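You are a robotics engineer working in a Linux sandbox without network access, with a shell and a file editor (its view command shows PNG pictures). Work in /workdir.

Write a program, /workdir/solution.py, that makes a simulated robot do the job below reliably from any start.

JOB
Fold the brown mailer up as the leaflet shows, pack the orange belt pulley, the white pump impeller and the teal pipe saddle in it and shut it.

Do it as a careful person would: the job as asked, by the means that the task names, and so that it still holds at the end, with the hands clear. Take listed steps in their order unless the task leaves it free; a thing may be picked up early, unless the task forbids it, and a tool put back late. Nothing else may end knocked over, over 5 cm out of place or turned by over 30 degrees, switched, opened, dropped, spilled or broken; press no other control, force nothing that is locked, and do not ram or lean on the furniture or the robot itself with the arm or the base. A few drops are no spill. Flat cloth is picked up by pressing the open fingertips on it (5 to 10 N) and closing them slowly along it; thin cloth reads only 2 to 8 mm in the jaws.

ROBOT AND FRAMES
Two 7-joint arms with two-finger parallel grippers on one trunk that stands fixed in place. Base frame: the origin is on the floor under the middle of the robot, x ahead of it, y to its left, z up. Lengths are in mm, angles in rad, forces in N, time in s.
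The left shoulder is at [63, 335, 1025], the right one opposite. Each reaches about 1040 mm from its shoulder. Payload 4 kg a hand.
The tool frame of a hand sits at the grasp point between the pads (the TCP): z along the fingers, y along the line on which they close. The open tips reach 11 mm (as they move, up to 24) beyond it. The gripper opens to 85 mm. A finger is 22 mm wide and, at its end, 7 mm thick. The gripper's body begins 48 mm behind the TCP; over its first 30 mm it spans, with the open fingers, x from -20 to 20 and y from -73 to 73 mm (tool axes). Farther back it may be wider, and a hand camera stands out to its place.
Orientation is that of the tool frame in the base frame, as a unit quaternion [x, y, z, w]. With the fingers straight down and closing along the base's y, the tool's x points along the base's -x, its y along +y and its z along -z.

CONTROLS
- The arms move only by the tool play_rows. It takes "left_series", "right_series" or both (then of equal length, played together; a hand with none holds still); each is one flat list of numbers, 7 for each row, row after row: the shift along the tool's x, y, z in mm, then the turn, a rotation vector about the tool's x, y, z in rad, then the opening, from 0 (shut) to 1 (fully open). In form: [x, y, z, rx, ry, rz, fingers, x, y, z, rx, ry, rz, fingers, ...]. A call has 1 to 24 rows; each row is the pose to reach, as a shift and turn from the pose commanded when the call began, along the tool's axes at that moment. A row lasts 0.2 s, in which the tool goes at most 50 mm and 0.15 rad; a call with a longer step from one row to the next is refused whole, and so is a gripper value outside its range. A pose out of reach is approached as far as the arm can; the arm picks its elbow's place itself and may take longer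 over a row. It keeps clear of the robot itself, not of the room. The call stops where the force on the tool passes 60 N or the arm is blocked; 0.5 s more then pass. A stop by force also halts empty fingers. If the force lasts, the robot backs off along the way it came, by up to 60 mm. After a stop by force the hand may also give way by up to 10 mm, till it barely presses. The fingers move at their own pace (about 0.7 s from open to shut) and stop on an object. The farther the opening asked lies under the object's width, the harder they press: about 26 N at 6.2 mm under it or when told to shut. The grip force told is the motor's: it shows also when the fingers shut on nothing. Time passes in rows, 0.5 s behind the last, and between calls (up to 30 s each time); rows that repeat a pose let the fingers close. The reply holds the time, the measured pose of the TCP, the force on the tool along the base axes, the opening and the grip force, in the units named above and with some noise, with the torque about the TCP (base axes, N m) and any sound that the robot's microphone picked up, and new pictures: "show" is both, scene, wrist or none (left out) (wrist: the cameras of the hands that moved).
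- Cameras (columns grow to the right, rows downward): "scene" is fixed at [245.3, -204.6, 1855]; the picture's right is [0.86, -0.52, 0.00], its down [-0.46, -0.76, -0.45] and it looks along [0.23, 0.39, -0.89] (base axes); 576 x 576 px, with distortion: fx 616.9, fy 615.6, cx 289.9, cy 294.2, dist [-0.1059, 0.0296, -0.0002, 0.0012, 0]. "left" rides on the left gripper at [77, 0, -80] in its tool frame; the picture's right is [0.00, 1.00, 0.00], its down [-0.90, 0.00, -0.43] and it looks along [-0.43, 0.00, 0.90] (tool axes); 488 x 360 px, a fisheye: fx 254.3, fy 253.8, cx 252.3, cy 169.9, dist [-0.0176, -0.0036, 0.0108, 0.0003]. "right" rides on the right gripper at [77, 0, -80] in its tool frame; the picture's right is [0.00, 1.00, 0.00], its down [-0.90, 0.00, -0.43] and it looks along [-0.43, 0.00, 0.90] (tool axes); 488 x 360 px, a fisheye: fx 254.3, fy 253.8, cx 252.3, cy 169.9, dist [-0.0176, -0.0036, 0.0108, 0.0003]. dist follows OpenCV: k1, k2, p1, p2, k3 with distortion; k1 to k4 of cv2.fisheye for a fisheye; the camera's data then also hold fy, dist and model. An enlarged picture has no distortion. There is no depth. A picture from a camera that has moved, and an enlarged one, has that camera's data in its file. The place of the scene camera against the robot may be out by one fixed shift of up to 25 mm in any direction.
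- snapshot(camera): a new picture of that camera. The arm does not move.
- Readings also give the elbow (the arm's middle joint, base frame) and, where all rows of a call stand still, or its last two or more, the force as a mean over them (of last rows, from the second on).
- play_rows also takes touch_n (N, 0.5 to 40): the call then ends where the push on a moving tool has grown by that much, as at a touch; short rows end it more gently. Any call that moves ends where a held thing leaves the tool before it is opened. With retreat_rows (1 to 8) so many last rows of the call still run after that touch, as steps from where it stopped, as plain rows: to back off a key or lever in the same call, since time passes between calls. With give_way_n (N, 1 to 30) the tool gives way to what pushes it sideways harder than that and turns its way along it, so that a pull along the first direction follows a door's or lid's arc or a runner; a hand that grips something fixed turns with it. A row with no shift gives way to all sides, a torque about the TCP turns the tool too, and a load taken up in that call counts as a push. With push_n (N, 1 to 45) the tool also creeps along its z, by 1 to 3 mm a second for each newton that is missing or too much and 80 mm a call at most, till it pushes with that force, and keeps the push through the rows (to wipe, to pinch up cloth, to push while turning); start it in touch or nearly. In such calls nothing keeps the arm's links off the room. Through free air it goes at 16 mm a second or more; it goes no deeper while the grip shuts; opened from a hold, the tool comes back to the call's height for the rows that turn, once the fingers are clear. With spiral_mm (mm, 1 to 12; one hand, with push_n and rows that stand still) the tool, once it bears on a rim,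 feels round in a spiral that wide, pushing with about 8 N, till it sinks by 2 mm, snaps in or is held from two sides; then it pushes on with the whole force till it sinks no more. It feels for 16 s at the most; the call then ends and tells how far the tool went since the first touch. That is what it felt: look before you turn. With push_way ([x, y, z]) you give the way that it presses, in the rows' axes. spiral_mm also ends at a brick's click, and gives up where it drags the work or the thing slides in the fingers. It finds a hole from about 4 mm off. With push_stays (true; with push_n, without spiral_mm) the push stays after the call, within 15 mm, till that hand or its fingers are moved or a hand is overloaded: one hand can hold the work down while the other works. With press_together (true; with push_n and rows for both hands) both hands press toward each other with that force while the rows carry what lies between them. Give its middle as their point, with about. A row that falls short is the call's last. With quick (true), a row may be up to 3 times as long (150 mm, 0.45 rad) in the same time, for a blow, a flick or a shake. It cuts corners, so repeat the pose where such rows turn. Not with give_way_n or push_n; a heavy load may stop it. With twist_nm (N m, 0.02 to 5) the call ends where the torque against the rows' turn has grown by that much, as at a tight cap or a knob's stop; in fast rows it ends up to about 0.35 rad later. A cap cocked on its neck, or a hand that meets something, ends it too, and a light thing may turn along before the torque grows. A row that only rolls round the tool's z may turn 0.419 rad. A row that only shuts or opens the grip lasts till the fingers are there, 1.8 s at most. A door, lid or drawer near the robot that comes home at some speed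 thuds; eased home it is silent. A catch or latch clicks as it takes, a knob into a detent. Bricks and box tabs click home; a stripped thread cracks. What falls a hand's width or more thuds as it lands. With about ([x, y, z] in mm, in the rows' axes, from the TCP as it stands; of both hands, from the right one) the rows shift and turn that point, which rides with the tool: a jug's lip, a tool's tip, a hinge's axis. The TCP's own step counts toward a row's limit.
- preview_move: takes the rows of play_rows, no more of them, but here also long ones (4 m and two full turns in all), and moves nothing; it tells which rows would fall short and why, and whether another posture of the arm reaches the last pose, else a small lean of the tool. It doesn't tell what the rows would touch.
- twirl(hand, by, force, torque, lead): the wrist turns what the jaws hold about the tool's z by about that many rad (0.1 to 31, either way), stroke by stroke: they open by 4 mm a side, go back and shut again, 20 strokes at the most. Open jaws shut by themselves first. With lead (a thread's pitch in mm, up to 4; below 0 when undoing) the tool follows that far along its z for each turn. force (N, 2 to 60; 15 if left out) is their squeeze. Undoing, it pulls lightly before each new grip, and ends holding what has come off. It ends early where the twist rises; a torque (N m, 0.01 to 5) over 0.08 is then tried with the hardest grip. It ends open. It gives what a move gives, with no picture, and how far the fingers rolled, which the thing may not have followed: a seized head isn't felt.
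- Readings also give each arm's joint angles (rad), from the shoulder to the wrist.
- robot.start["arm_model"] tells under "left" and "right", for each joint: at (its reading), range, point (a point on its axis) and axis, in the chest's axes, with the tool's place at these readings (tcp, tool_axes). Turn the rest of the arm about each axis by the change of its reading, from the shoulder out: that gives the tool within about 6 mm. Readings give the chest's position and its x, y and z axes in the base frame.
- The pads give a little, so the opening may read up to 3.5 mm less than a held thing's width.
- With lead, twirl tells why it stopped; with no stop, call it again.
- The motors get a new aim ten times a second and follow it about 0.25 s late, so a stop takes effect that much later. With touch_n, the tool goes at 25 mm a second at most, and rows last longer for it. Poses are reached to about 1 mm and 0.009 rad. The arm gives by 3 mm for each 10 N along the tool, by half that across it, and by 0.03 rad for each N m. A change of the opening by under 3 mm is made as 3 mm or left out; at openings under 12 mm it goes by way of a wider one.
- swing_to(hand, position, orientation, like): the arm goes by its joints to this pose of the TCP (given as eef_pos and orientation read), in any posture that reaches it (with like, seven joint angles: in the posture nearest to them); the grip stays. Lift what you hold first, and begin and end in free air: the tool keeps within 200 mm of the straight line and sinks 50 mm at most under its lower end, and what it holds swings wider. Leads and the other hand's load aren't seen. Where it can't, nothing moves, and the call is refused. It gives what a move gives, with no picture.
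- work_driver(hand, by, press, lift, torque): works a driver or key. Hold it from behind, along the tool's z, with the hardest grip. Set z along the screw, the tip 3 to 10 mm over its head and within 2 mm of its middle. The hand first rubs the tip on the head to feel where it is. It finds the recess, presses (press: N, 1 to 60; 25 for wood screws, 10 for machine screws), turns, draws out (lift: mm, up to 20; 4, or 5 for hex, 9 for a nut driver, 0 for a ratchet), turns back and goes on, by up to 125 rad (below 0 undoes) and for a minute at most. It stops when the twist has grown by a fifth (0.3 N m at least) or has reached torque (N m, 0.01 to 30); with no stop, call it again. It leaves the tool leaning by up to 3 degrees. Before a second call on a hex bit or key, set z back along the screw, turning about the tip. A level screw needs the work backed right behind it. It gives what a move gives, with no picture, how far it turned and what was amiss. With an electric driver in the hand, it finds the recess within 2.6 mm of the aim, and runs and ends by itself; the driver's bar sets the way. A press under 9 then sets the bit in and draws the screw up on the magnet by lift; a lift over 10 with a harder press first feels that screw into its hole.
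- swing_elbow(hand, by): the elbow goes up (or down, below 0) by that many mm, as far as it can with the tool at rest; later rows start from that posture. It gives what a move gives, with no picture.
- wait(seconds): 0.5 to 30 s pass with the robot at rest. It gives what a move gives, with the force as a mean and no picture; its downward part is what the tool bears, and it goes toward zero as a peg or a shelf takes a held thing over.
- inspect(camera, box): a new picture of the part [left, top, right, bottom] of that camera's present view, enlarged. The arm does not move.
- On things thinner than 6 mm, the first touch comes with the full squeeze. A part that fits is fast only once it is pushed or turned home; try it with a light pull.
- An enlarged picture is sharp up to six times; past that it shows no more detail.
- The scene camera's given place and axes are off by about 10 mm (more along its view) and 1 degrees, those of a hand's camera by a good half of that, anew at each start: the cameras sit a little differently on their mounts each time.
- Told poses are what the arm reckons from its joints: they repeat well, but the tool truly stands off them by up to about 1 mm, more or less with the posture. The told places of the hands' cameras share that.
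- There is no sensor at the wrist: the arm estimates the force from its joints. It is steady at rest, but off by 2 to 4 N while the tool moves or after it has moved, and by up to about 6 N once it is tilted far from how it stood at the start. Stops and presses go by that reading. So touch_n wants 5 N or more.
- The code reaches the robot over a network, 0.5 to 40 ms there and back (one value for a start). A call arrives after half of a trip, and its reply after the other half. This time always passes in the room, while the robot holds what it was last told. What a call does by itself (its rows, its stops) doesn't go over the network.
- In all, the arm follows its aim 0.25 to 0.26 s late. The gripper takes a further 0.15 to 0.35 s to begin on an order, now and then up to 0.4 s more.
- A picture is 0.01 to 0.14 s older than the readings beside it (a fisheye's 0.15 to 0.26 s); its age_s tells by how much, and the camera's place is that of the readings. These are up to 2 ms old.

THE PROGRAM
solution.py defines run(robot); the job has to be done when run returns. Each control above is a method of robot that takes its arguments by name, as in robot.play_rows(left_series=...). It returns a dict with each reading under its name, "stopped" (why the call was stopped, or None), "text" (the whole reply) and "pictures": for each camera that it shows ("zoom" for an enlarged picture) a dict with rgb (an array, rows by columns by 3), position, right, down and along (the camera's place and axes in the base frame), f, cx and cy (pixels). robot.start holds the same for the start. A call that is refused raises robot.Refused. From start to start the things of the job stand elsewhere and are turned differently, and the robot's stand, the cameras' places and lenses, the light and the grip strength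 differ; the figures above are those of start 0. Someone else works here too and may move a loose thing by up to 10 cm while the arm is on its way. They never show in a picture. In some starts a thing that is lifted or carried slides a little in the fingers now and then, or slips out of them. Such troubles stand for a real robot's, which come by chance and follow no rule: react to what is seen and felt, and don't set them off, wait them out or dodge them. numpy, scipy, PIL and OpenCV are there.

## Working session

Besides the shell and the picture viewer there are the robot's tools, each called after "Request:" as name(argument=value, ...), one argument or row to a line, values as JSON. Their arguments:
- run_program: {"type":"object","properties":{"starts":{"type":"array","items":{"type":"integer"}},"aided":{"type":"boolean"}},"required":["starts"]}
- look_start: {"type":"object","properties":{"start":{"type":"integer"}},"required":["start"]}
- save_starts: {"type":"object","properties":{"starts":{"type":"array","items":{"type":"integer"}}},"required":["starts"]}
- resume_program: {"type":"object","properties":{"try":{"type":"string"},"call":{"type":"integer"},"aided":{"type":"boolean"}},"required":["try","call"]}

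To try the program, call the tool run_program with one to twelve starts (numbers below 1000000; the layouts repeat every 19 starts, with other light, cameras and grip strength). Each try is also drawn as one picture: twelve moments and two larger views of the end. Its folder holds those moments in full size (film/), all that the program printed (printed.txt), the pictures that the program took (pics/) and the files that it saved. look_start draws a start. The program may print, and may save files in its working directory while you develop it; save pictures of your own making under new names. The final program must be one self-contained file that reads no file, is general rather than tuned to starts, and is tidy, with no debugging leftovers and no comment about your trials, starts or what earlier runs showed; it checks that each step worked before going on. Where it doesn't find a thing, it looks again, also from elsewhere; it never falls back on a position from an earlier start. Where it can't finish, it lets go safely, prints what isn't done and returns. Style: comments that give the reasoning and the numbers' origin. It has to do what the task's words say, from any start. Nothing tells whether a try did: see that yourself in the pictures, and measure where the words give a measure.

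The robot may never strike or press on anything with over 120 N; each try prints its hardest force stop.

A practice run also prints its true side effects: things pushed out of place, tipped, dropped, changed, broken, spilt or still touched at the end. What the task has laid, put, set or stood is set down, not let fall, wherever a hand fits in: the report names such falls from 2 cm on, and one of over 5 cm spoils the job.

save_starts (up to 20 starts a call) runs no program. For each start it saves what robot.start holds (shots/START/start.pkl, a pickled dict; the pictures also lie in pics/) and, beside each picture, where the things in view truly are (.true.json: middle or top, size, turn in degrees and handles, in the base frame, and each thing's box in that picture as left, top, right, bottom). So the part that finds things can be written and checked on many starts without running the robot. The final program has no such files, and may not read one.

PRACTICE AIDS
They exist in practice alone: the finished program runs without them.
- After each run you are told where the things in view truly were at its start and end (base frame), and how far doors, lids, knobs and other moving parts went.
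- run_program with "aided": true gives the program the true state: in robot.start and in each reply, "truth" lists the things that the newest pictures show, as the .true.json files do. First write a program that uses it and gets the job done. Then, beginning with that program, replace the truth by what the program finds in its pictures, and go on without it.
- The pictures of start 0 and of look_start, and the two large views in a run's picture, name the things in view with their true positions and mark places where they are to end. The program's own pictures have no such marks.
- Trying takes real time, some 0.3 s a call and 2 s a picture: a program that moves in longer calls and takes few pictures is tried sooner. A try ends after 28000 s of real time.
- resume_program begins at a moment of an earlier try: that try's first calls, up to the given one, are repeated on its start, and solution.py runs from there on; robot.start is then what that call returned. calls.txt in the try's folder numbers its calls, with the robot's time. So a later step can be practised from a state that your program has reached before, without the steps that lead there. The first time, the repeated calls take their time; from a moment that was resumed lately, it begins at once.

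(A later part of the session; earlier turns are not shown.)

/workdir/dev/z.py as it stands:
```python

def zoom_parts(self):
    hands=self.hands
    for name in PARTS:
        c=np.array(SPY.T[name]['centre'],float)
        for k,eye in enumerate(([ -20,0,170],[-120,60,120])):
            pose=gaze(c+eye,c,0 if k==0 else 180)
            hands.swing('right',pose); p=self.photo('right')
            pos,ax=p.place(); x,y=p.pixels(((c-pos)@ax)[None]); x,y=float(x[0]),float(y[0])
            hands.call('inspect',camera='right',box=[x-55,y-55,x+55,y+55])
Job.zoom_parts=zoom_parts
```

```bash
cd /workdir && wc -l src/*.py dev/*.py && cat mk2.sh lg.sh
```

```text
    42 src/a_base.py
   114 src/b_mailer.py
   263 src/c_arms.py
   283 src/d_eyes.py
   132 src/f_job.py
   151 src/g_walls.py
   213 src/h_sides.py
    43 dev/aid.py
    32 dev/cam.py
    39 dev/drv.py
    30 dev/e1.py
    18 dev/e10.py
     7 dev/e11.py
     6 dev/e12.py
     5 dev/e13.py
    17 dev/e14.py
     9 dev/e15.py
    14 dev/e16.py
    11 dev/e17.py
     4 dev/e18.py
     9 dev/e19.py
    18 dev/e2.py
    16 dev/e20.py
     3 dev/e21.py
     8 dev/e22.py
    11 dev/e23.py
     3 dev/e24.py
    21 dev/e3.py
    19 dev/e4.py
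    23 dev/e5.py
    22 dev/e6.py
    22 dev/e7.py
    10 dev/e8.py
    14 dev/e9.py
    75 dev/geo.py
    50 dev/kin.py
    82 dev/lib0.py
     4 dev/load.py
     1 dev/model.py
    29 dev/oldhands.py
   315 dev/p0.py
    28 dev/pk.py
    18 dev/s1.py
    11 dev/t1.py
     6 dev/t10.py
    19 dev/t11.py
    18 dev/t12.py
     8 dev/t13.py
     4 dev/t14.py
     8 dev/t15.py
    15 dev/t2.py
    10 dev/t3.py
    12 dev/t4.py
    16 dev/t5.py
     9 dev/t6.py
    16 dev/t7.py
    15 dev/t8.py
    14 dev/t9.py
    31 dev/x0.py
    11 dev/z.py
  2457 total
#!/bin/bash
# usage: mk2.sh "python list of stages" ["('057_start3',call)"]
(cat src/[a-y]_*.py dev/model.py dev/geo.py dev/aid.py dev/drv.py dev/z.py; echo "def run(robot): drive(robot,$1,${2:-None})") > solution.py; python3 -m py_compile solution.py
#!/bin/bash
# lg.sh [s|a] [grep pattern]: logs of the newest run (all its starts)
n=$(ls runs | tail -1 | cut -d_ -f1); date +%T
for d in runs/${n}_*; do echo "--- $d"
if [ "$1" = s ]; then sed -E 's/ (rfe|rbe|lfe|lbe|ro|lo|rt|lt|ri|li)[=~][0-9]+//g' $d/log.txt; else cat $d/log.txt; fi | grep -E "${2:-.}" | cut -c1-330; head -c 600 $d/printed.txt 2>/dev/null; done
```

```bash
cd /workdir && cat src/a_base.py src/b_mailer.py src/c_arms.py
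```

```text
import re

import cv2
import numpy as np
from scipy.spatial.transform import Rotation

DEG = np.pi / 180
SIDE = {"right": 1, "left": -1}          # sign of u (below) on each hand's side
OTHER = {"right": "left", "left": "right"}
UP = np.array([0.0, 0.0, 1.0])


class Trouble(Exception):
    """A step has not worked."""


def unit(v):
    v = np.asarray(v, float)
    return v / np.linalg.norm(v)


def turn(v):
    """Rotation matrix of a rotation vector."""
    return cv2.Rodrigues(np.asarray(v, float))[0]


def turn_of(R):
    return Rotation.from_matrix(R).as_rotvec()


def heading(deg):
    return np.array([np.cos(deg * DEG), np.sin(deg * DEG), 0.0])


def mirrored(hand, deg):
    """A heading in the mailer's axes, given for the right hand."""
    return deg if hand == "right" else 180 - deg


def span(a, b, step):
    """Evenly spaced values from a to b, both included, at most step apart."""
    return np.linspace(a, b, max(2, int(np.ceil(abs(b - a) / step)) + 1))


# ---------------------------------------------------------------- the mailer
# Its own axes: u along the long side, v toward the lid, z up from the table,
# with the origin under the middle of the floor panel. All sizes were measured
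# on the flat blank.

CARD = 3.0
FLOOR_U, FLOOR_V = 88.3, 51.5            # creases round the floor
WALL = 68.0                              # crease to crease, all four walls
EAR_U, WING_U = 85.0, 77.0               # creases of the ears and the lid's wings
TOP_U, INNER_U = FLOOR_U + WALL, FLOOR_U + WALL + 7.0
LID_V, TUCK_V = FLOOR_V + WALL, 219.0


def both_sides(half):
    return half + [(-u, v) for u, v in half[::-1]]


def cut_panels():
    """name: (parent, point on the crease, its axis, outline on the flat blank)."""
    panels = {
        "floor": (None, None, None, both_sides([(FLOOR_U, -FLOOR_V), (FLOOR_U, FLOOR_V)])),
        "front": ("floor", (0, -FLOOR_V), (-1, 0), both_sides([(86.5, -LID_V), (86.5, -FLOOR_V)])),
        "back": ("floor", (0, FLOOR_V), (1, 0), both_sides([(86.5, FLOOR_V), (86.5, LID_V)])),
        "lid": ("back", (0, LID_V), (1, 0), both_sides([(78.5, LID_V), (78.5, TUCK_V)])),
        "tuck": ("lid", (0, TUCK_V), (1, 0), both_sides(
            [(73.5, TUCK_V), (73.5, 259), (70.5, 270), (62.5, 278), (51.5, 281)])),
    }
    ear = [(EAR_U, 53.5), (131, 53.5), (135, 57), (135, 100), (110, 115.5), (EAR_U, 116.5)]
    flaps = [
        ("front ear", "front", EAR_U, [(u, -v) for u, v in ear[::-1]]),
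        ("back ear", "back", EAR_U, ear),
        ("wing", "lid", WING_U, [(WING_U, 121), (86, 121.5), (100, 125.5), (113, 134),
                                 (126, 147), (138.5, 163.5), (138.5, 191), (WING_U, 213)]),
        ("outer", "floor", FLOOR_U, [(FLOOR_U, -52.5), (TOP_U, -52.5), (TOP_U, 52.5), (FLOOR_U, 52.5)]),
        ("top", "outer", TOP_U, [(TOP_U, -48), (INNER_U, -48), (INNER_U, 48), (TOP_U, 48)]),
        ("inner", "top", INNER_U, [(INNER_U, -48), (231, -45), (231, 45), (INNER_U, 48)]),
    ]
    for hand, s in SIDE.items():
        for name, parent, at, outline in flaps:
            if parent in ("outer", "top"):
                parent = f"{hand} {parent}"
            panels[f"{hand} {name}"] = (parent, (s * at, 0), (0, -s),
                                        [(s * u, v) for u, v in outline[::s]])
    return panels


PANELS = cut_panels()
CREASES = [name for name in PANELS if name != "floor"]
RIM = np.array([(*point, 0.0) for *_, outline in PANELS.values()
                for a, b in zip(outline, outline[1:] + outline[:1]) for point in np.linspace(a, b, 4)])


class Mailer:
    """Where the mailer lies, and the angle of each crease (degrees from flat)."""

    def __init__(self, origin, yaw, angles=None):
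        self.origin = np.array(origin, float)
        self.yaw = float(yaw)
        self.angles = dict.fromkeys(CREASES, 0.0)
        self.angles.update(angles or {})
        self.axes = turn(UP * self.yaw * DEG)
        self.frames = {"floor": (self.axes, self.at(0, 0, CARD / 2))}

    def bent(self, angles):
        return Mailer(self.origin, self.yaw, {**self.angles, **angles})

    def moved(self, shift, yaw=0.0):
        return Mailer(self.origin + shift, self.yaw + yaw, self.angles)

    def at(self, u, v, z):
        return self.origin + self.axes @ np.array([u, v, z], float)

    def between(self, goal, k):
        return self.moved((goal.origin - self.origin) * k, (goal.yaw - self.yaw) * k)

    def frame(self, name):
        """Turn and shift that take flat (u, v, height over the card's middle) to the base frame."""
        if name not in self.frames:
            parent, point, axis, _ = PANELS[name]
            R, t = self.frame(parent)
            fold = turn(np.array([*axis, 0.0]) * self.angles[name] * DEG)
            point = np.array([*point, 0.0])
            self.frames[name] = R @ fold, t + R @ (point - fold @ point)
        return self.frames[name]

    def on(self, name, u, v, height=0.0):
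        R, t = self.frame(name)
        return t + R @ np.array([u, v, height], float)

    def outline(self, name, height=0.0):
        R, t = self.frame(name)
        return np.array([(u, v, height) for u, v in PANELS[name][3]]) @ R.T + t

    def corners(self):
        """The corners of each panel, on both of its faces."""
        return [np.vstack([self.outline(name, h * CARD / 2) for h in (1, -1)]) for name in PANELS]

    def attitude(self, lean, toward, camera):
        """As attitude(), with the headings counted from u."""
        return attitude(lean, toward + self.yaw, camera + self.yaw)

    def pose(self, point, lean=0, toward=0, camera=90, gap=0):
        return Pose(self.at(*point), self.attitude(lean, toward, camera), gap)

    def behind(self, name, u, v, axes):
        """The pose of a shut hand that touches the back of a panel at (u, v). The tip's edge or
        corner that stands out most does the touching."""
        normal = self.frame(name)[0][:, 2]
        facing, half = normal @ axes[:, :2], np.array([FINGER_X, FINGER_Y])
        contact = axes[:, :2] @ (np.clip(4 * facing, -1, 1) * half)
        contact += normal * (np.abs(facing) @ half - contact @ normal)
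        return Pose(self.on(name, u, v, -CARD / 2) - contact, axes)


# ------------------------------------------------------------------ the arms

FINGER_X, FINGER_Y = 11.0, 6.6           # half width and thickness of a fingertip
OPEN = 85.0
FINGERS_DOWN = np.diag([1.0, -1.0, -1.0])


def finger_reach(gap):
    """How far the tips stand beyond the TCP: they swing on 57.5 mm links, from 11 (open) to 24."""
    return np.sqrt(57.5 ** 2 - (gap / 2 - 5.5) ** 2) - 33.2


def attitude(lean, toward, camera):
    """Tool axes of a hand that leans from upright by lean toward a heading; camera is the
    heading of its camera before it leans (degrees)."""
    return turn(heading(toward + 90) * lean * DEG) @ turn(UP * camera * DEG) @ FINGERS_DOWN


class Pose:
    """A hand's pose: the point between its fingertips' ends, its axes and the jaws' gap."""

    def __init__(self, tip, axes, gap=0.0):
        self.tip, self.axes, self.gap = np.array(tip, float), axes, float(gap)

    @property
    def tcp(self):
        return self.tip - self.axes[:, 2] * finger_reach(self.gap)

    def moved(self, shift):
        return Pose(self.tip + shift, self.axes, self.gap)

    def back(self, distance):
        return self.moved(-distance * self.axes[:, 2])

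    def jaws(self, gap):
        return Pose(self.tip, self.axes, gap)

    def raised(self, z):
        return self.moved(UP * max(0.0, z - self.tip[2]))

    def upright(self):
        axis = np.cross(UP, self.axes[:, 2])
        lean = np.arccos(np.clip(-self.axes[2, 2], -1, 1))
        return Pose(self.tip, turn(axis / np.sinc(lean / np.pi)) @ self.axes, self.gap)

    def hinged(self, point, axis, deg):
        R = turn(axis * deg * DEG)
        return Pose(point + R @ (self.tip - point), R @ self.axes, self.gap)

    def riding(self, mailer, goal):
        """The same hold on a mailer that has gone to goal."""
        return self.hinged(mailer.origin, UP, goal.yaw - mailer.yaw).moved(goal.origin - mailer.origin)


def gaze(eye, target, camera):
    """The pose of an open hand whose camera, at eye, has target a little above the picture's
    middle, where the fingers do not hide it."""
    axes = attitude(0, 0, camera)
    ray, wanted = axes @ [-np.sin(16 * DEG), 0, np.cos(16 * DEG)], unit(target - eye)
    axis = np.cross(ray, wanted)
    axes = turn(axis * np.arccos(ray @ wanted) / np.linalg.norm(axis)) @ axes
    return Pose(eye + axes @ [-77, 0, 80 + finger_reach(OPEN)], axes, OPEN)


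def hand_balls(pose):
    """Rows of x, y, z, radius: balls that cover a hand, with some room for a camera's error."""
    half, tip = pose.gap / 2, finger_reach(pose.gap)
    balls = [(0, 0, -75, 36), (83, 0, -92, 28), (55, 0, -165, 55)]
    balls += [(0, 0, z, 52) for z in range(-125, -330, -40)]
    for s in (1, -1):
        balls += [(0, s * (half + 3), tip - back, 15) for back in (6, 18, 30)]
        balls += [(0, s * (half + 16), tip - 50, 23), (0, s * (half / 2 + 28), -62, 27)]
    balls = np.array(balls, float)
    return np.c_[balls[:, :3] @ pose.axes.T + pose.tcp, balls[:, 3]]


class Chain:
    """Kinematics of one arm, from the model that the robot gives."""

    def __init__(self, start, hand):
        model = start["arm_model"][hand]
        chest, at = np.array(start["chest axes"]).T, np.array(start["chest position"])
        self.side = SIDE[hand]
        self.zero, self.stops = np.array(model["at"]), np.array(model["range"])[:, 1]
        self.points = np.array(model["point"]) @ chest.T + at
        self.axes = np.array([unit(chest @ a) for a in model["axis"]])
        self.tcp = chest @ model["tcp"] + at
        self.tool = Rotation.from_matrix(chest @ np.array(model["tool_axes"]).T).as_matrix()

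    def wrist(self, pose):
        return pose.tcp - np.linalg.norm(self.tcp - self.points[5]) * pose.axes[:, 2]

    def slack(self, pose):
        """How far the wrist is inside its range, 250 to 730 mm from the shoulder."""
        return 240 - abs(np.linalg.norm(self.wrist(pose) - self.points[1]) - 490)

    def posture(self, pose, swivel):
        """Joint angles for a pose, with the elbow swivelled outward from the top by so many
        degrees. Each pair of joints points one link: upper arm, forearm, hand."""
        shoulder, elbow, wrist = self.points[1::2]
        upper, fore = np.linalg.norm(elbow - shoulder), np.linalg.norm(wrist - elbow)
        reach = self.wrist(pose) - shoulder
        distance, line = np.linalg.norm(reach), unit(reach)
        along = min(upper, (distance ** 2 + upper ** 2 - fore ** 2) / (2 * distance))
        aside = turn(line * self.side * swivel * DEG) @ unit(UP - line * line[2])
        first = line * along + aside * np.sqrt(upper ** 2 - along ** 2)
        links = [(self.axes[2] * (self.axes[2] @ (elbow - shoulder)), first),
                 (self.axes[4] * (self.axes[4] @ (wrist - elbow)), reach - first),
                 (self.tool[:, 2], pose.axes[:, 2])]
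        links = [link for link in links for _ in range(2)] + [(self.tool[:, 0], pose.axes[:, 0])]
        R, turns = np.eye(3), []
        for axis, (link, goal) in zip(self.axes, links):
            a, b = np.cross(axis, link), np.cross(axis, R.T @ goal)
            turns.append(np.arctan2(axis @ np.cross(a, b), a @ b))
            R = R @ turn(axis * turns[-1])
        return (self.zero + turns + np.pi) % (2 * np.pi) - np.pi

    def margin(self, joints, poses):
        """How near the joints come to their stops (rad) if the hand goes on through these poses
        by the least joint motion, as it does in rows. A low elbow counts as a stop, too."""
        least, poses = np.inf, list(poses)
        for _ in range(600):
            R, t, points, axes = np.eye(3), np.zeros(3), [], []
            for point, axis, angle in zip(self.points, self.axes, joints - self.zero):
                points.append(R @ point + t)
                axes.append(R @ axis)
                R = R @ turn(axis * angle)
                t = points[-1] - R @ point
            least = min(least, *np.delete(self.stops - np.abs(joints), 3), (points[3][2] - 900) / 200)
            tcp = R @ self.tcp + t
            error = np.r_[(poses[0].tcp - tcp) / 300, turn_of(poses[0].axes @ (R @ self.tool).T)]
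            if np.linalg.norm(error) < 0.03:
                poses.pop(0)
            if not poses or least < -0.3:
                break
            slopes = np.hstack([np.cross(axes, tcp - points) / 300, axes]).T
            joints = joints + slopes.T @ np.linalg.solve(slopes @ slopes.T + 1e-4 * np.eye(6),
                                                         error * min(1, 0.07 / np.linalg.norm(error)))
        return least

    def postures(self, poses):
        """Postures for the first pose, those first that suit the way through the others."""
        ranked = []
        for swivel in (25, 45, 10, 65, -5, 85, -20, -35):
            joints = self.posture(poses[0], swivel)
            ranked.append((self.margin(joints, poses), joints))
            if ranked[-1][0] > 0.45:
                break
        return [joints for _, joints in sorted(ranked, key=lambda pair: -pair[0])]


class Hands:
    """Moves both hands through poses given in the base frame."""

    def __init__(self, robot):
        self.robot = robot
        self.now = robot.start
        self.chains = {hand: Chain(robot.start, hand) for hand in SIDE}
        self.aim, self.clicks = {}, 0
        for hand in SIDE:
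            self.take_reading(hand, self.now[f"{hand}_grip_width"])

    def call(self, control, **arguments):
        reply = getattr(self.robot, control)(**arguments)
        if "left_eef_pos" in reply:
            self.now = reply
            self.clicks += "heard: click" in reply["text"]
        return reply

    def measured(self, hand, gap=None):
        axes = Rotation.from_quat(self.now[f"{hand}_orientation"]).as_matrix()
        gap = min(OPEN, self.now[f"{hand}_grip_width"]) if gap is None else gap
        return Pose(self.now[f"{hand}_eef_pos"] + axes[:, 2] * finger_reach(gap), axes, gap)

    def take_reading(self, hand, gap):
        self.aim[hand] = self.measured(hand, min(gap, OPEN))

    def rows_through(self, ways, step):
        """Poses 0.2 s apart along the ways, which the hands follow in step with each other."""
        rows = {hand: [] for hand in ways}
        last = {hand: self.aim[hand] for hand in ways}
        for i in range(max(map(len, ways.values()))):
            goal = {hand: way[min(i, len(way) - 1)] for hand, way in ways.items()}
            twist = {hand: turn_of(last[hand].axes.T @ goal[hand].axes) for hand in ways}
            n = int(np.ceil(max(max(np.linalg.norm(goal[h].tip - last[h].tip) / step,
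                                    np.linalg.norm(twist[h]) / 0.13,
                                    abs(goal[h].gap - last[h].gap) / 20, 0.5) for h in ways)))
            for hand in ways:
                a, b = last[hand], goal[hand]
                rows[hand] += [Pose(a.tip + (b.tip - a.tip) * k, a.axes @ turn(twist[hand] * k),
                                    a.gap + (b.gap - a.gap) * k) for k in np.arange(1, n + 1) / n]
            last = goal
        return rows

    def go(self, ways, step=30.0, loose=False, roughly=False, **options):
        """Follow ways ({hand: [poses]}) at step mm a row. True if a touch ended the move.
        Loose moves fold card between open jaws, where it may come and go as it likes.
        Rough ones are in free air, and may end where the arm reaches no farther."""
        rows = self.rows_through(ways, step)
        while any(rows.values()):
            series = {}
            for hand, poses in rows.items():
                base = self.aim[hand]
                series[f"{hand}_series"] = [
                    float(x) for p in poses[:24]
                    for x in (*base.axes.T @ (p.tcp - base.tcp), *turn_of(base.axes.T @ p.axes),
                              p.gap / OPEN)]
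            reply = self.call("play_rows", **series, **options)
            stopped = reply["stopped"] or "".join(
                line for line in reply["text"].split("\n") if "out of reach" in line)
            if not stopped:
                self.aim.update({hand: poses[:24][-1] for hand, poses in rows.items()})
                rows = {hand: poses[24:] for hand, poses in rows.items()}
                continue
            row = re.search(r"row (\d+)", stopped)
            done = int(row.group(1)) if row else 1
            for hand, poses in rows.items():
                self.take_reading(hand, poses[:done][-1].gap)
            if "touch_n" in options and "as much as was asked" in stopped:
                return True
            if roughly and "out of reach" in stopped:
                return False
            if not (loose and "left the tool" in stopped):
                raise Trouble(stopped)
            rows = self.rows_through({hand: poses[done - 1:] for hand, poses in rows.items()}, step)
        return False

    def move(self, hand, *poses, **options):
        return self.go({hand: list(poses)}, **options)

    def jaws(self, hand, gap, **options):
        """Open or shut with the tips at rest. The fingers begin up to 0.75 s late."""
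        self.move(hand, *[self.aim[hand].jaws(gap)] * 4, **options)

    def width(self, hand):
        return self.now[f"{hand}_grip_width"]

    def wait(self, seconds):
        self.call("wait", seconds=seconds)

    def swing(self, hand, pose, *later):
        """Go to a pose by the joints. Rows alone let a joint drift into its stop, so each piece
        of work begins in a posture that suits its later poses."""
        for joints in self.chains[hand].postures([pose, *later])[:3]:
            try:
                self.call("swing_to", hand=hand, position=pose.tcp.tolist(), like=joints.tolist(),
                          orientation=Rotation.from_matrix(pose.axes).as_quat().tolist())
                break
            except self.robot.Refused as refusal:
                print(f"{hand} arm cannot swing: {refusal}")
        self.take_reading(hand, self.aim[hand].gap)
        self.move(hand, pose)

    def balls(self):
        """Balls that cover both hands and forearms."""
        balls = []
        for hand in SIDE:
            pose = self.measured(hand)
            forearm = np.linspace(self.chains[hand].wrist(pose), self.now[f"{hand}_elbow"], 6)
            balls += [hand_balls(pose), np.c_[forearm, [70] * 6]]
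        return np.vstack(balls)
```

```bash
cd /workdir && cat src/d_eyes.py src/f_job.py
```

```text
# ------------------------------------------------------------------ pictures
# Colours are taken relative to the bare table and divided by brightness, so light and shade
# drop out. "Warm" is red less blue: card 0.49, pulley 1.1, impeller 0.1, saddle -0.6.

CARD_WARM = 0.49
USUAL_TABLE = 750.0                      # only a first guess; the height is measured


class Camera:
    """What is learnt about a hand's camera: its colour cast, and the error of its mount
    (a shift in mm and a turn in degrees, in the camera's own axes)."""

    def __init__(self):
        self.cast = None
        self.mount = np.zeros(6)


class Picture:
    def __init__(self, shot, camera, balls):
        self.shot, self.camera = shot, camera
        rgb = shot["rgb"].astype(np.float32)
        if camera.cast is None:
            # The first picture shows mostly table, which is brighter than the floor.
            lit = rgb[rgb.mean(2) > np.median(rgb.mean(2))] + 1
            warm = (lit[:, 0] - lit[:, 2]) / lit.mean(1)
            table = np.median(lit[warm < np.percentile(warm, 30) + 0.1], axis=0)
            camera.cast = (table / table.mean()).astype(np.float32)
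        rgb /= camera.cast
        self.bright = rgb.mean(2) + 4        # the 4 keeps the grain of black parts from counting
        self.warm = (rgb[..., 0] - rgb[..., 2]) / self.bright
        self.green = (rgb[..., 1] - (rgb[..., 0] + rgb[..., 2]) / 2) / self.bright
        self.clear = self.clear_of(balls)

    def place(self, mount=None):
        """The camera's true position and axes."""
        mount = self.camera.mount if mount is None else mount
        told = np.array([self.shot[axis] for axis in ("right", "down", "along")]).T
        return self.shot["position"] + told @ mount[:3], told @ turn(mount[3:] * DEG)

    def pixels(self, rays):
        """Where rays, in the camera's axes, meet the fisheye picture."""
        out = np.hypot(rays[..., 0], rays[..., 1]) + 1e-9
        angle = np.arctan2(out, rays[..., 2])
        scale = angle * np.polyval([*self.shot["dist"][::-1], 1], np.minimum(angle, 1.3) ** 2) / out
        return ((rays[..., 0] * scale * self.shot["f"] + self.shot["cx"]).astype(np.float32),
                (rays[..., 1] * scale * self.shot["fy"] + self.shot["cy"]).astype(np.float32))

    def clear_of(self, balls):
        """1 where neither the robot nor the lens's dark rim is in the way."""
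        position, axes = self.place()
        rows, columns = np.indices(self.bright.shape)
        x, y = (columns - self.shot["cx"]) / self.shot["f"], (rows - self.shot["cy"]) / self.shot["fy"]
        angle = np.hypot(x, y)
        rays = np.dstack([x * np.sinc(angle / np.pi), y * np.sinc(angle / np.pi), np.cos(angle)])
        clear = angle < 1.0
        for ball in balls:
            middle = (ball[:3] - position) @ axes
            if middle @ middle > (ball[3] + 5) ** 2:        # not the camera's own ball
                clear &= rays @ middle < np.sqrt(middle @ middle - ball[3] ** 2)
        return clear.astype(np.float32)

    def sample(self, points, *layers):
        """The layers' values at a grid of points of the base frame."""
        position, axes = self.place()
        at = self.pixels((points - position) @ axes)
        return [cv2.remap(layer, *at, cv2.INTER_LINEAR) for layer in layers]


class Silhouette:
    """The card in a picture, redrawn without distortion round the place where the mailer is
    thought to be, at one pixel for so many of the camera's."""

    def __init__(self, picture, mailer, coarse, margin):
        self.picture, self.focal = picture, picture.shot["f"] / coarse
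        position, axes = picture.place()
        rays = (np.vstack(mailer.corners()) - position) @ axes
        ahead = unit((rays / np.linalg.norm(rays, axis=1)[:, None]).mean(0))
        across = unit(np.cross([0, 1, 0], ahead))
        self.aim = np.array([across, np.cross(ahead, across), ahead]).T
        flat = rays @ self.aim
        flat = flat[:, :2] / np.maximum(flat[:, 2:], 1)
        room = margin / np.linalg.norm(rays, axis=1).mean()
        self.corner, far = np.maximum(flat.min(0) - room, -1.4), np.minimum(flat.max(0) + room, 1.4)
        x, y = np.meshgrid(*(np.arange(a, b, 1 / self.focal) for a, b in zip(self.corner, far)))
        at = picture.pixels(np.dstack([x, y, np.ones_like(x)]) @ self.aim.T)
        known = picture.clear * (picture.warm < 1.7 * CARD_WARM)
        layers = np.dstack([np.clip(picture.warm / CARD_WARM * 1.6 - 0.3, 0, 1), known])
        layers = cv2.remap(cv2.blur(layers, (coarse | 1, coarse | 1)), *at, cv2.INTER_LINEAR)
        self.card, self.known = layers[..., 0], layers[..., 1] > 0.9

    def drawn(self, corners, mount=None):
        """The model's silhouette, drawn three times as fine and shrunk, for smooth edges."""
        position, axes = self.picture.place(mount)
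        canvas = np.zeros(np.multiply(self.card.shape, 3), np.uint8)
        for points in corners:
            rays = (points - position) @ axes @ self.aim
            at = (rays[:, :2] / np.maximum(rays[:, 2:], 10) - self.corner) * self.focal * 3 + 1
            cv2.fillConvexPoly(canvas, cv2.convexHull(np.int32(at * 16)), 255, shift=4)
        return cv2.resize(canvas, self.card.shape[::-1], interpolation=cv2.INTER_AREA) / np.float32(255)

    def misfit(self, corners, mount=None):
        return cv2.GaussianBlur((self.drawn(corners, mount) - self.card) * self.known, (0, 0), 1.2).ravel()


def cost(views, mailer):
    corners = mailer.corners()
    return sum(np.square(view.misfit(corners)).sum() for view in views)


def search_pose(pictures, mailer, reach, yaws):
    """The best of a coarse grid of poses round the given one."""
    views = [Silhouette(picture, mailer, 8, reach + 150) for picture in pictures]
    shifts = span(-reach, reach, 30)
    return min((mailer.moved([x, y, 0], yaw) for x in shifts for y in shifts for yaw in yaws),
               key=lambda candidate: cost(views, candidate))


def search_angles(pictures, mailer, creases):
    """Try each crease over its whole range. One that hardly shows keeps its expected angle."""
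    views = [Silhouette(picture, mailer, 2, 80) for picture in pictures]
    for name in creases:
        expected = mailer.angles[name]
        mailer = min((mailer.bent({name: angle}) for angle in [expected, *range(-10, 125, 10)]),
                     key=lambda m: cost(views, m) + 0.3 * abs(m.angles[name] - expected))
    return mailer


def fit(pictures, mailer, creases=(), height=False, cameras=(), levels=(6, 3, 1)):
    """Gauss-Newton fit of the mailer's pose and the named creases to its silhouettes, from coarse
    to fine; if asked, also of the table's height and the cameras' mounts."""
    n = 4 + len(creases)
    step = np.r_[0.7, 0.7, 0.7, 0.25, [0.8] * len(creases), ([0.7] * 3 + [0.15] * 3) * len(cameras)]
    doubt = np.r_[50, 50, 50, 20, [12] * len(creases), ([4] * 3 + [0.5] * 3) * len(cameras)]
    x = np.r_[np.zeros(n), np.ravel([camera.mount for camera in cameras])]

    def model(x):
        return mailer.moved(x[:3], x[3]).bent({c: mailer.angles[c] + a for c, a in zip(creases, x[4:])})

    for coarse in levels:
        views = [Silhouette(picture, model(x), coarse, 10 + 8 * coarse) for picture in pictures]
        for _ in range(4 if coarse > 1 else 3):
            normal, pull = np.diag(doubt ** -2.0), x * doubt ** -2.0
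            for view in views:
                own = [j for k, camera in enumerate(cameras) if camera is view.picture.camera
                       for j in range(n + 6 * k, n + 6 * k + 6)]
                free = [j for j in range(n) if j != 2 or height] + own

                def misfit(x):
                    return view.misfit(model(x).corners(), x[own] if own else None)

                nudges = np.diag(step * coarse)[free]
                slopes = np.array([(misfit(x + d) - misfit(x - d)) / (2 * d.sum()) for d in nudges])
                normal[np.ix_(free, free)] += slopes @ slopes.T
                pull[free] += slopes @ misfit(x)
            x -= np.linalg.solve(normal, pull)
            for k, camera in enumerate(cameras):
                camera.mount = x[n + 6 * k:n + 6 * k + 6].copy()
    return model(x)


def agreement(picture, mailer):
    """The share of the model's outline that has card just inside it and none just outside."""
    view = Silhouette(picture, mailer, 1, 20)
    shape = np.uint8(view.drawn(mailer.corners()) > 0.5)
    inside, outside = (cv2.distanceTransform(mask, cv2.DIST_L2, 3) for mask in (shape, 1 - shape))
    rim = (np.abs(inside + outside - 4.5) < 1) & view.known
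    return 2 * np.mean((view.card[rim] > 0.5) == (shape[rim] > 0)) - 1 if rim.sum() > 400 else 0.0


def grid(xs, ys, z):
    """Points of a level plane; the first index runs along x, the second along y."""
    return np.stack(np.meshgrid(xs, ys, [z], indexing="ij"), -1)[:, :, 0]


def find_blank(pictures):
    """A rough pose of the flat blank: the biggest patch of card, tried every way round."""
    points = grid(np.arange(150, 900, 6.0), np.arange(-500, 700, 6.0), USUAL_TABLE)
    card = np.zeros(points.shape[:2], np.uint8)
    for picture in pictures:
        warm, clear = picture.sample(points, picture.warm, picture.clear)
        card |= (np.abs(warm - CARD_WARM) < 0.2) & (clear > 0.9)
    depth = cv2.GaussianBlur(np.float32(card), (0, 0), 15)
    middle = points[np.unravel_index(depth.argmax(), depth.shape)]
    # The card's middle lies about 50 mm from the floor panel's, toward the lid.
    views = [Silhouette(picture, Mailer(middle, 0), 8, 200) for picture in pictures]
    rough = min((Mailer(middle - 50 * heading(yaw + 90), yaw) for yaw in range(-270, 90, 10)),
                key=lambda candidate: cost(views, candidate))
    return search_pose(pictures, rough, 30, (-10, 0, 10))


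def front_edge(pictures, mailer, y):
    """x of the table's near edge about y: the first sharp fall in brightness toward the robot."""
    xs, found = np.arange(mailer.origin[0] + 60, 100, -1.0), []
    for picture in pictures:
        bright, warm, clear = picture.sample(grid(xs, np.arange(y - 200, y + 200, 5.0), mailer.origin[2]),
                                             picture.bright, picture.warm, picture.clear)
        level = np.log(cv2.blur(bright, (1, 3)) + 1)
        fall = level[:-4] - level[4:]
        bare = cv2.erode(np.uint8((clear > 0.9) & (np.abs(warm) < 0.25) | (clear > 0.9) & (bright < 40)),
                         np.ones((15, 1), np.uint8))[2:-2]
        for column, seen in zip((fall * bare).T, bare.T):
            first = np.argmax(column > 0.15)
            if column[first] > 0.15 and seen[max(first - 3, 0):first + 6].all():
                found.append(xs[first + 2 + np.argmax(column[first:first + 6])])
    # Rims of other things give scattered answers; the edge gives the same one all along.
    found = np.array(found)
    votes = [np.sum(np.abs(found - x) < 3) for x in found]
    if max(votes, default=0) < 25:
        raise Trouble("the table's edge was not seen")
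    return np.median(found[np.abs(found - found[np.argmax(votes)]) < 3])


class Room:
    """How far each spot of the table is from the nearest thing other than the mailer. The table
    is plain and its shadows are soft, so a sharp contour that several views share is a thing."""

    CELL = 4.0

    def __init__(self, pictures, mailer, edge):
        self.xs, self.ys = np.arange(100, 1000, self.CELL), np.arange(-600, 800, self.CELL)
        points = grid(self.xs, self.ys, mailer.origin[2])
        blank = np.zeros(points.shape[:2], np.uint8)
        for corners in mailer.corners():
            cv2.fillConvexPoly(blank, cv2.convexHull(np.int32(self.cells(corners)[:, ::-1])), 1)
        wide = np.ones((7, 7), np.uint8)
        votes, views = np.zeros_like(blank), np.zeros_like(blank)
        for picture in pictures:
            bright, warm, clear = picture.sample(points, picture.bright, picture.warm, picture.clear)
            contour = sum(cv2.morphologyEx(cv2.blur(layer, (2, 2)), cv2.MORPH_GRADIENT, np.ones((3, 3)))
                          for layer in (np.log(bright + 1), 0.5 * warm))
            seen = cv2.erode(clear, wide) > 0.9
            votes += cv2.dilate(np.uint8(contour > 0.2), np.ones((2, 2), np.uint8)) * seen
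            views += seen
        taken = np.uint8(votes >= np.maximum(0.4 * views, np.clip(views, 1, 2)))
        taken[(cv2.dilate(blank, wide) > 0) | (points[..., 0] < edge + 24)] = 0
        _, labels, sizes, _ = cv2.connectedComponentsWithStats(taken)
        taken[sizes[labels, cv2.CC_STAT_AREA] < 16] = 0         # specks
        self.distance = cv2.distanceTransform(1 - taken, cv2.DIST_L2, 3) * self.CELL

    def cells(self, points):
        return np.rint((points[..., :2] - [self.xs[0], self.ys[0]]) / self.CELL).astype(int)

    def clearance(self, points):
        cells = np.clip(self.cells(points), 0, np.subtract(self.distance.shape, 1))
        return self.distance[cells[..., 0], cells[..., 1]].min()


PART_HEIGHT = 16.0
PARTS = {"orange belt pulley": 46.0, "white pump impeller": 48.0, "teal pipe saddle": 23.0}  # width to grip


def find_part(picture, name, near, reach, top):
    """Middle and heading of a part whose top is at the given height, or None. The search runs
    over a square round near, drawn from above at 1.5 mm a pixel."""
    xs, ys = (np.arange(c - reach - 40, c + reach + 40, 1.5) for c in near[:2])
    points = grid(xs, ys, top - 4)
    bright, warm, green, clear = picture.sample(points, picture.bright, picture.warm, picture.green,
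                                                picture.clear)
    if "orange" in name:
        mask, area = (warm > 0.78) & (green < -0.08), 1900
    elif "teal" in name:
        mask, area = (warm < -0.2) & (green > 0.16), 750
    else:
        # Vanes and their shadows make the impeller the only colourless thing that is rough all over.
        rough = cv2.blur(np.abs(cv2.Laplacian(cv2.blur(np.log(bright + 1), (2, 2)), -1, ksize=3)), (5, 5))
        ground = cv2.medianBlur(np.uint8(np.clip(bright, 0, 255)), 71)
        mask, area = (np.abs(warm - 0.1) < 0.15) & ((bright > 1.12 * ground) | (warm > 0.06) & (rough > 0.15)), 1900
    mask = np.uint8(mask & (clear > 0.9))
    if area > 1000:
        disc = lambda size: cv2.getStructuringElement(cv2.MORPH_ELLIPSE, (size, size))
        mask = cv2.morphologyEx(cv2.morphologyEx(mask, cv2.MORPH_CLOSE, disc(5)), cv2.MORPH_OPEN, disc(13))
    best = None
    for contour in cv2.findContours(mask, cv2.RETR_EXTERNAL, cv2.CHAIN_APPROX_NONE)[0]:
        (column, row), sides, angle = cv2.minAreaRect(contour)
        long, short = np.sort(sides)[::-1] * 1.5
        error = abs(long - 50) + abs(short - PARTS[name])
        hidden = cv2.dilate(cv2.drawContours(np.zeros_like(mask), [contour], 0, 1), np.ones((5, 5))) * (clear < 0.9)
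        if error < 22 and not hidden.any() and (best is None or error < best[0]):
            middle = np.array([xs[0] + 1.5 * row, ys[0] + 1.5 * column, top])
            best = error, middle, 90 - angle - 90 * (sides[0] < sides[1])
    return best and best[1:]


# ------------------------------------------------------------------- the job

SQUARE = -90.0                           # the mailer is worked on with its lid away from the robot
FIRST_GRIP = 65.0                        # angle at which the front wall is first taken
WALK = 138.0, 118.0                      # the floor's and the front wall's angle as the back crease is set


class Job:
    def __init__(self, robot):
        self.hands = Hands(robot)
        self.cameras = {hand: Camera() for hand in SIDE}
        self.box = self.room = self.edge = None

    # ---- getting about and looking

    def station(self, hand, axes=attitude(0, 0, 0), gap=OPEN):
        """A place out at the hand's own side of the mailer and higher than it, where the arm may
        swing. A hand that leans outward stays nearer."""
        out = np.array([0.0, -SIDE[hand], 0.0])
        tip = self.box.origin + out * (380 + 120 * axes[:, 2] @ out) + UP * 290
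        tip[0] = np.clip(tip[0], 400, 470)
        return Pose(tip, axes, gap)

    def retire(self, hand):
        pose = self.hands.aim[hand].upright()
        self.hands.move(hand, self.station(hand, pose.axes, pose.gap), step=45, roughly=True)

    def ready(self, hand, *poses):
        """Turn a hand at its station for work that runs through these poses, and back."""
        self.retire(hand)
        start, end = (self.station(hand, pose.axes, pose.gap) for pose in (poses[0], poses[-1].upright()))
        self.hands.swing(hand, start, *poses, end)

    def peek(self, hand, camera, poses, creases=()):
        """Get ready for work at the hand's own side, and stop on the way in for a look."""
        view = self.box.pose((0, 10, 45), 42, mirrored(hand, 0), camera).back(235)
        self.ready(hand, view, *poses)
        self.hands.move(hand, view, step=45)
        self.look(hand, creases=creases)

    def slack(self, hand, *poses):
        return min(self.hands.chains[hand].slack(pose) for pose in poses)

    def photo(self, hand):
        self.hands.wait(0.5)             # a picture may be a quarter of a second old
        shot = self.hands.call("snapshot", camera=hand)["pictures"][hand]
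        return Picture(shot, self.cameras[hand], self.hands.balls())

    def look(self, *hands, creases=()):
        """Bring the model up to date with what these hands see. If it does not match, search
        wider, and then again from farther off."""
        for farther in (0, 90):
            if farther:
                self.hands.go({hand: [self.hands.aim[hand].back(farther)] for hand in hands})
            pictures = [self.photo(hand) for hand in hands]
            box = self.box
            for wide in (False, True):
                if wide:
                    box = search_pose(pictures, self.box, 120, (-24, -12, 0, 12, 24))
                    box = search_angles(pictures, fit(pictures, box, levels=(6,)), creases)
                box = fit(pictures, box, creases)
                if np.mean([agreement(picture, box) for picture in pictures]) > 0.7:
                    self.box = box
                    return
        raise Trouble("the mailer does not look as it should")

    def survey(self):
        """Find the blank, the table's height and edge and the free room, and calibrate the cameras."""
        hands, cameras = self.hands, list(self.cameras.values())
        for height in (440, 520, 480):
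            for hand, s in SIDE.items():
                spot = np.array([480, 70 - s * 220, USUAL_TABLE])
                hands.swing(hand, gaze(spot + [-40, -s * 80, height], spot, 0))
            wide = [self.photo(hand) for hand in SIDE]
            self.box = fit(wide, find_blank(wide), height=True)
            if max(agreement(picture, self.box) for picture in wide) < 0.3:
                continue
            near = self.look_round()
            self.box = fit(near, self.box, height=True, cameras=cameras)
            if min(agreement(picture, self.box) for picture in near) > 0.7:
                break
            for camera in cameras:       # the blank has not lain still
                camera.mount = np.zeros(6)
        else:
            raise Trouble("the flat mailer was not found")
        self.box = self.box.moved(UP * (self.feel_table() - self.box.origin[2]))
        self.box = fit(near, self.box, cameras=cameras, levels=(3, 1))
        self.edge = front_edge(wide + near, self.box, 120)
        self.room = Room(wide + near, self.box, self.edge)

    def look_round(self):
        """Seen with the hand turned three ways, the blank shows how each camera is mounted."""
        pictures, middle = [], self.box.at(0, 50, 0)
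        for hand, s in SIDE.items():
            self.hands.swing(OTHER[hand], self.station(OTHER[hand]))
            home = unit((self.hands.chains[hand].points[1] - middle) * [1, 1, 0])
            for camera in (0, -s * 65, s * 85):
                for nearer in range(40, 300, 20):
                    pose = gaze(middle + UP * 350 + home * nearer + heading(camera) * 30, middle, camera)
                    if self.slack(hand, pose) > 30:
                        break
                self.hands.swing(hand, pose)
                pictures.append(self.photo(hand))
        return pictures

    def feel_table(self):
        """The pictures give the table's height only to 5 mm; a touch on the floor panel does better."""
        spot = Pose(self.box.origin, attitude(0, 0, 0))
        self.hands.swing("left", spot.back(150))
        self.hands.move("left", spot.back(20))
        if not self.hands.move("left", spot.back(-12), step=2, touch_n=6):
            raise Trouble("the table was not felt")
        height = self.hands.measured("left").tip[2] - CARD
        self.hands.move("left", spot.back(150))
        return height

    # ---- finding room

    def crowding(self, way, points=RIM):
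        """How much points of the mailer lack of 15 mm of room on a way, and of 25 at its end."""
        room = [self.room.clearance(points @ box.axes.T + box.origin) for box in way]
        return 4 * max(15 - min(room), 0) + 2 * max(25 - room[-1], 0)

    def want(self, poses):
        """How much the arms lack of an easy reach to these poses ({hand: [poses]})."""
        least = np.array([self.slack(hand, *poses[hand]) for hand in poses])
        return np.sum(0.2 * np.maximum(50 - least, 0) + 3 * np.maximum(15 - least, 0))

    def square_at(self, x, y):
        return Mailer([x, y, self.box.origin[2]], SQUARE, self.box.angles)
```

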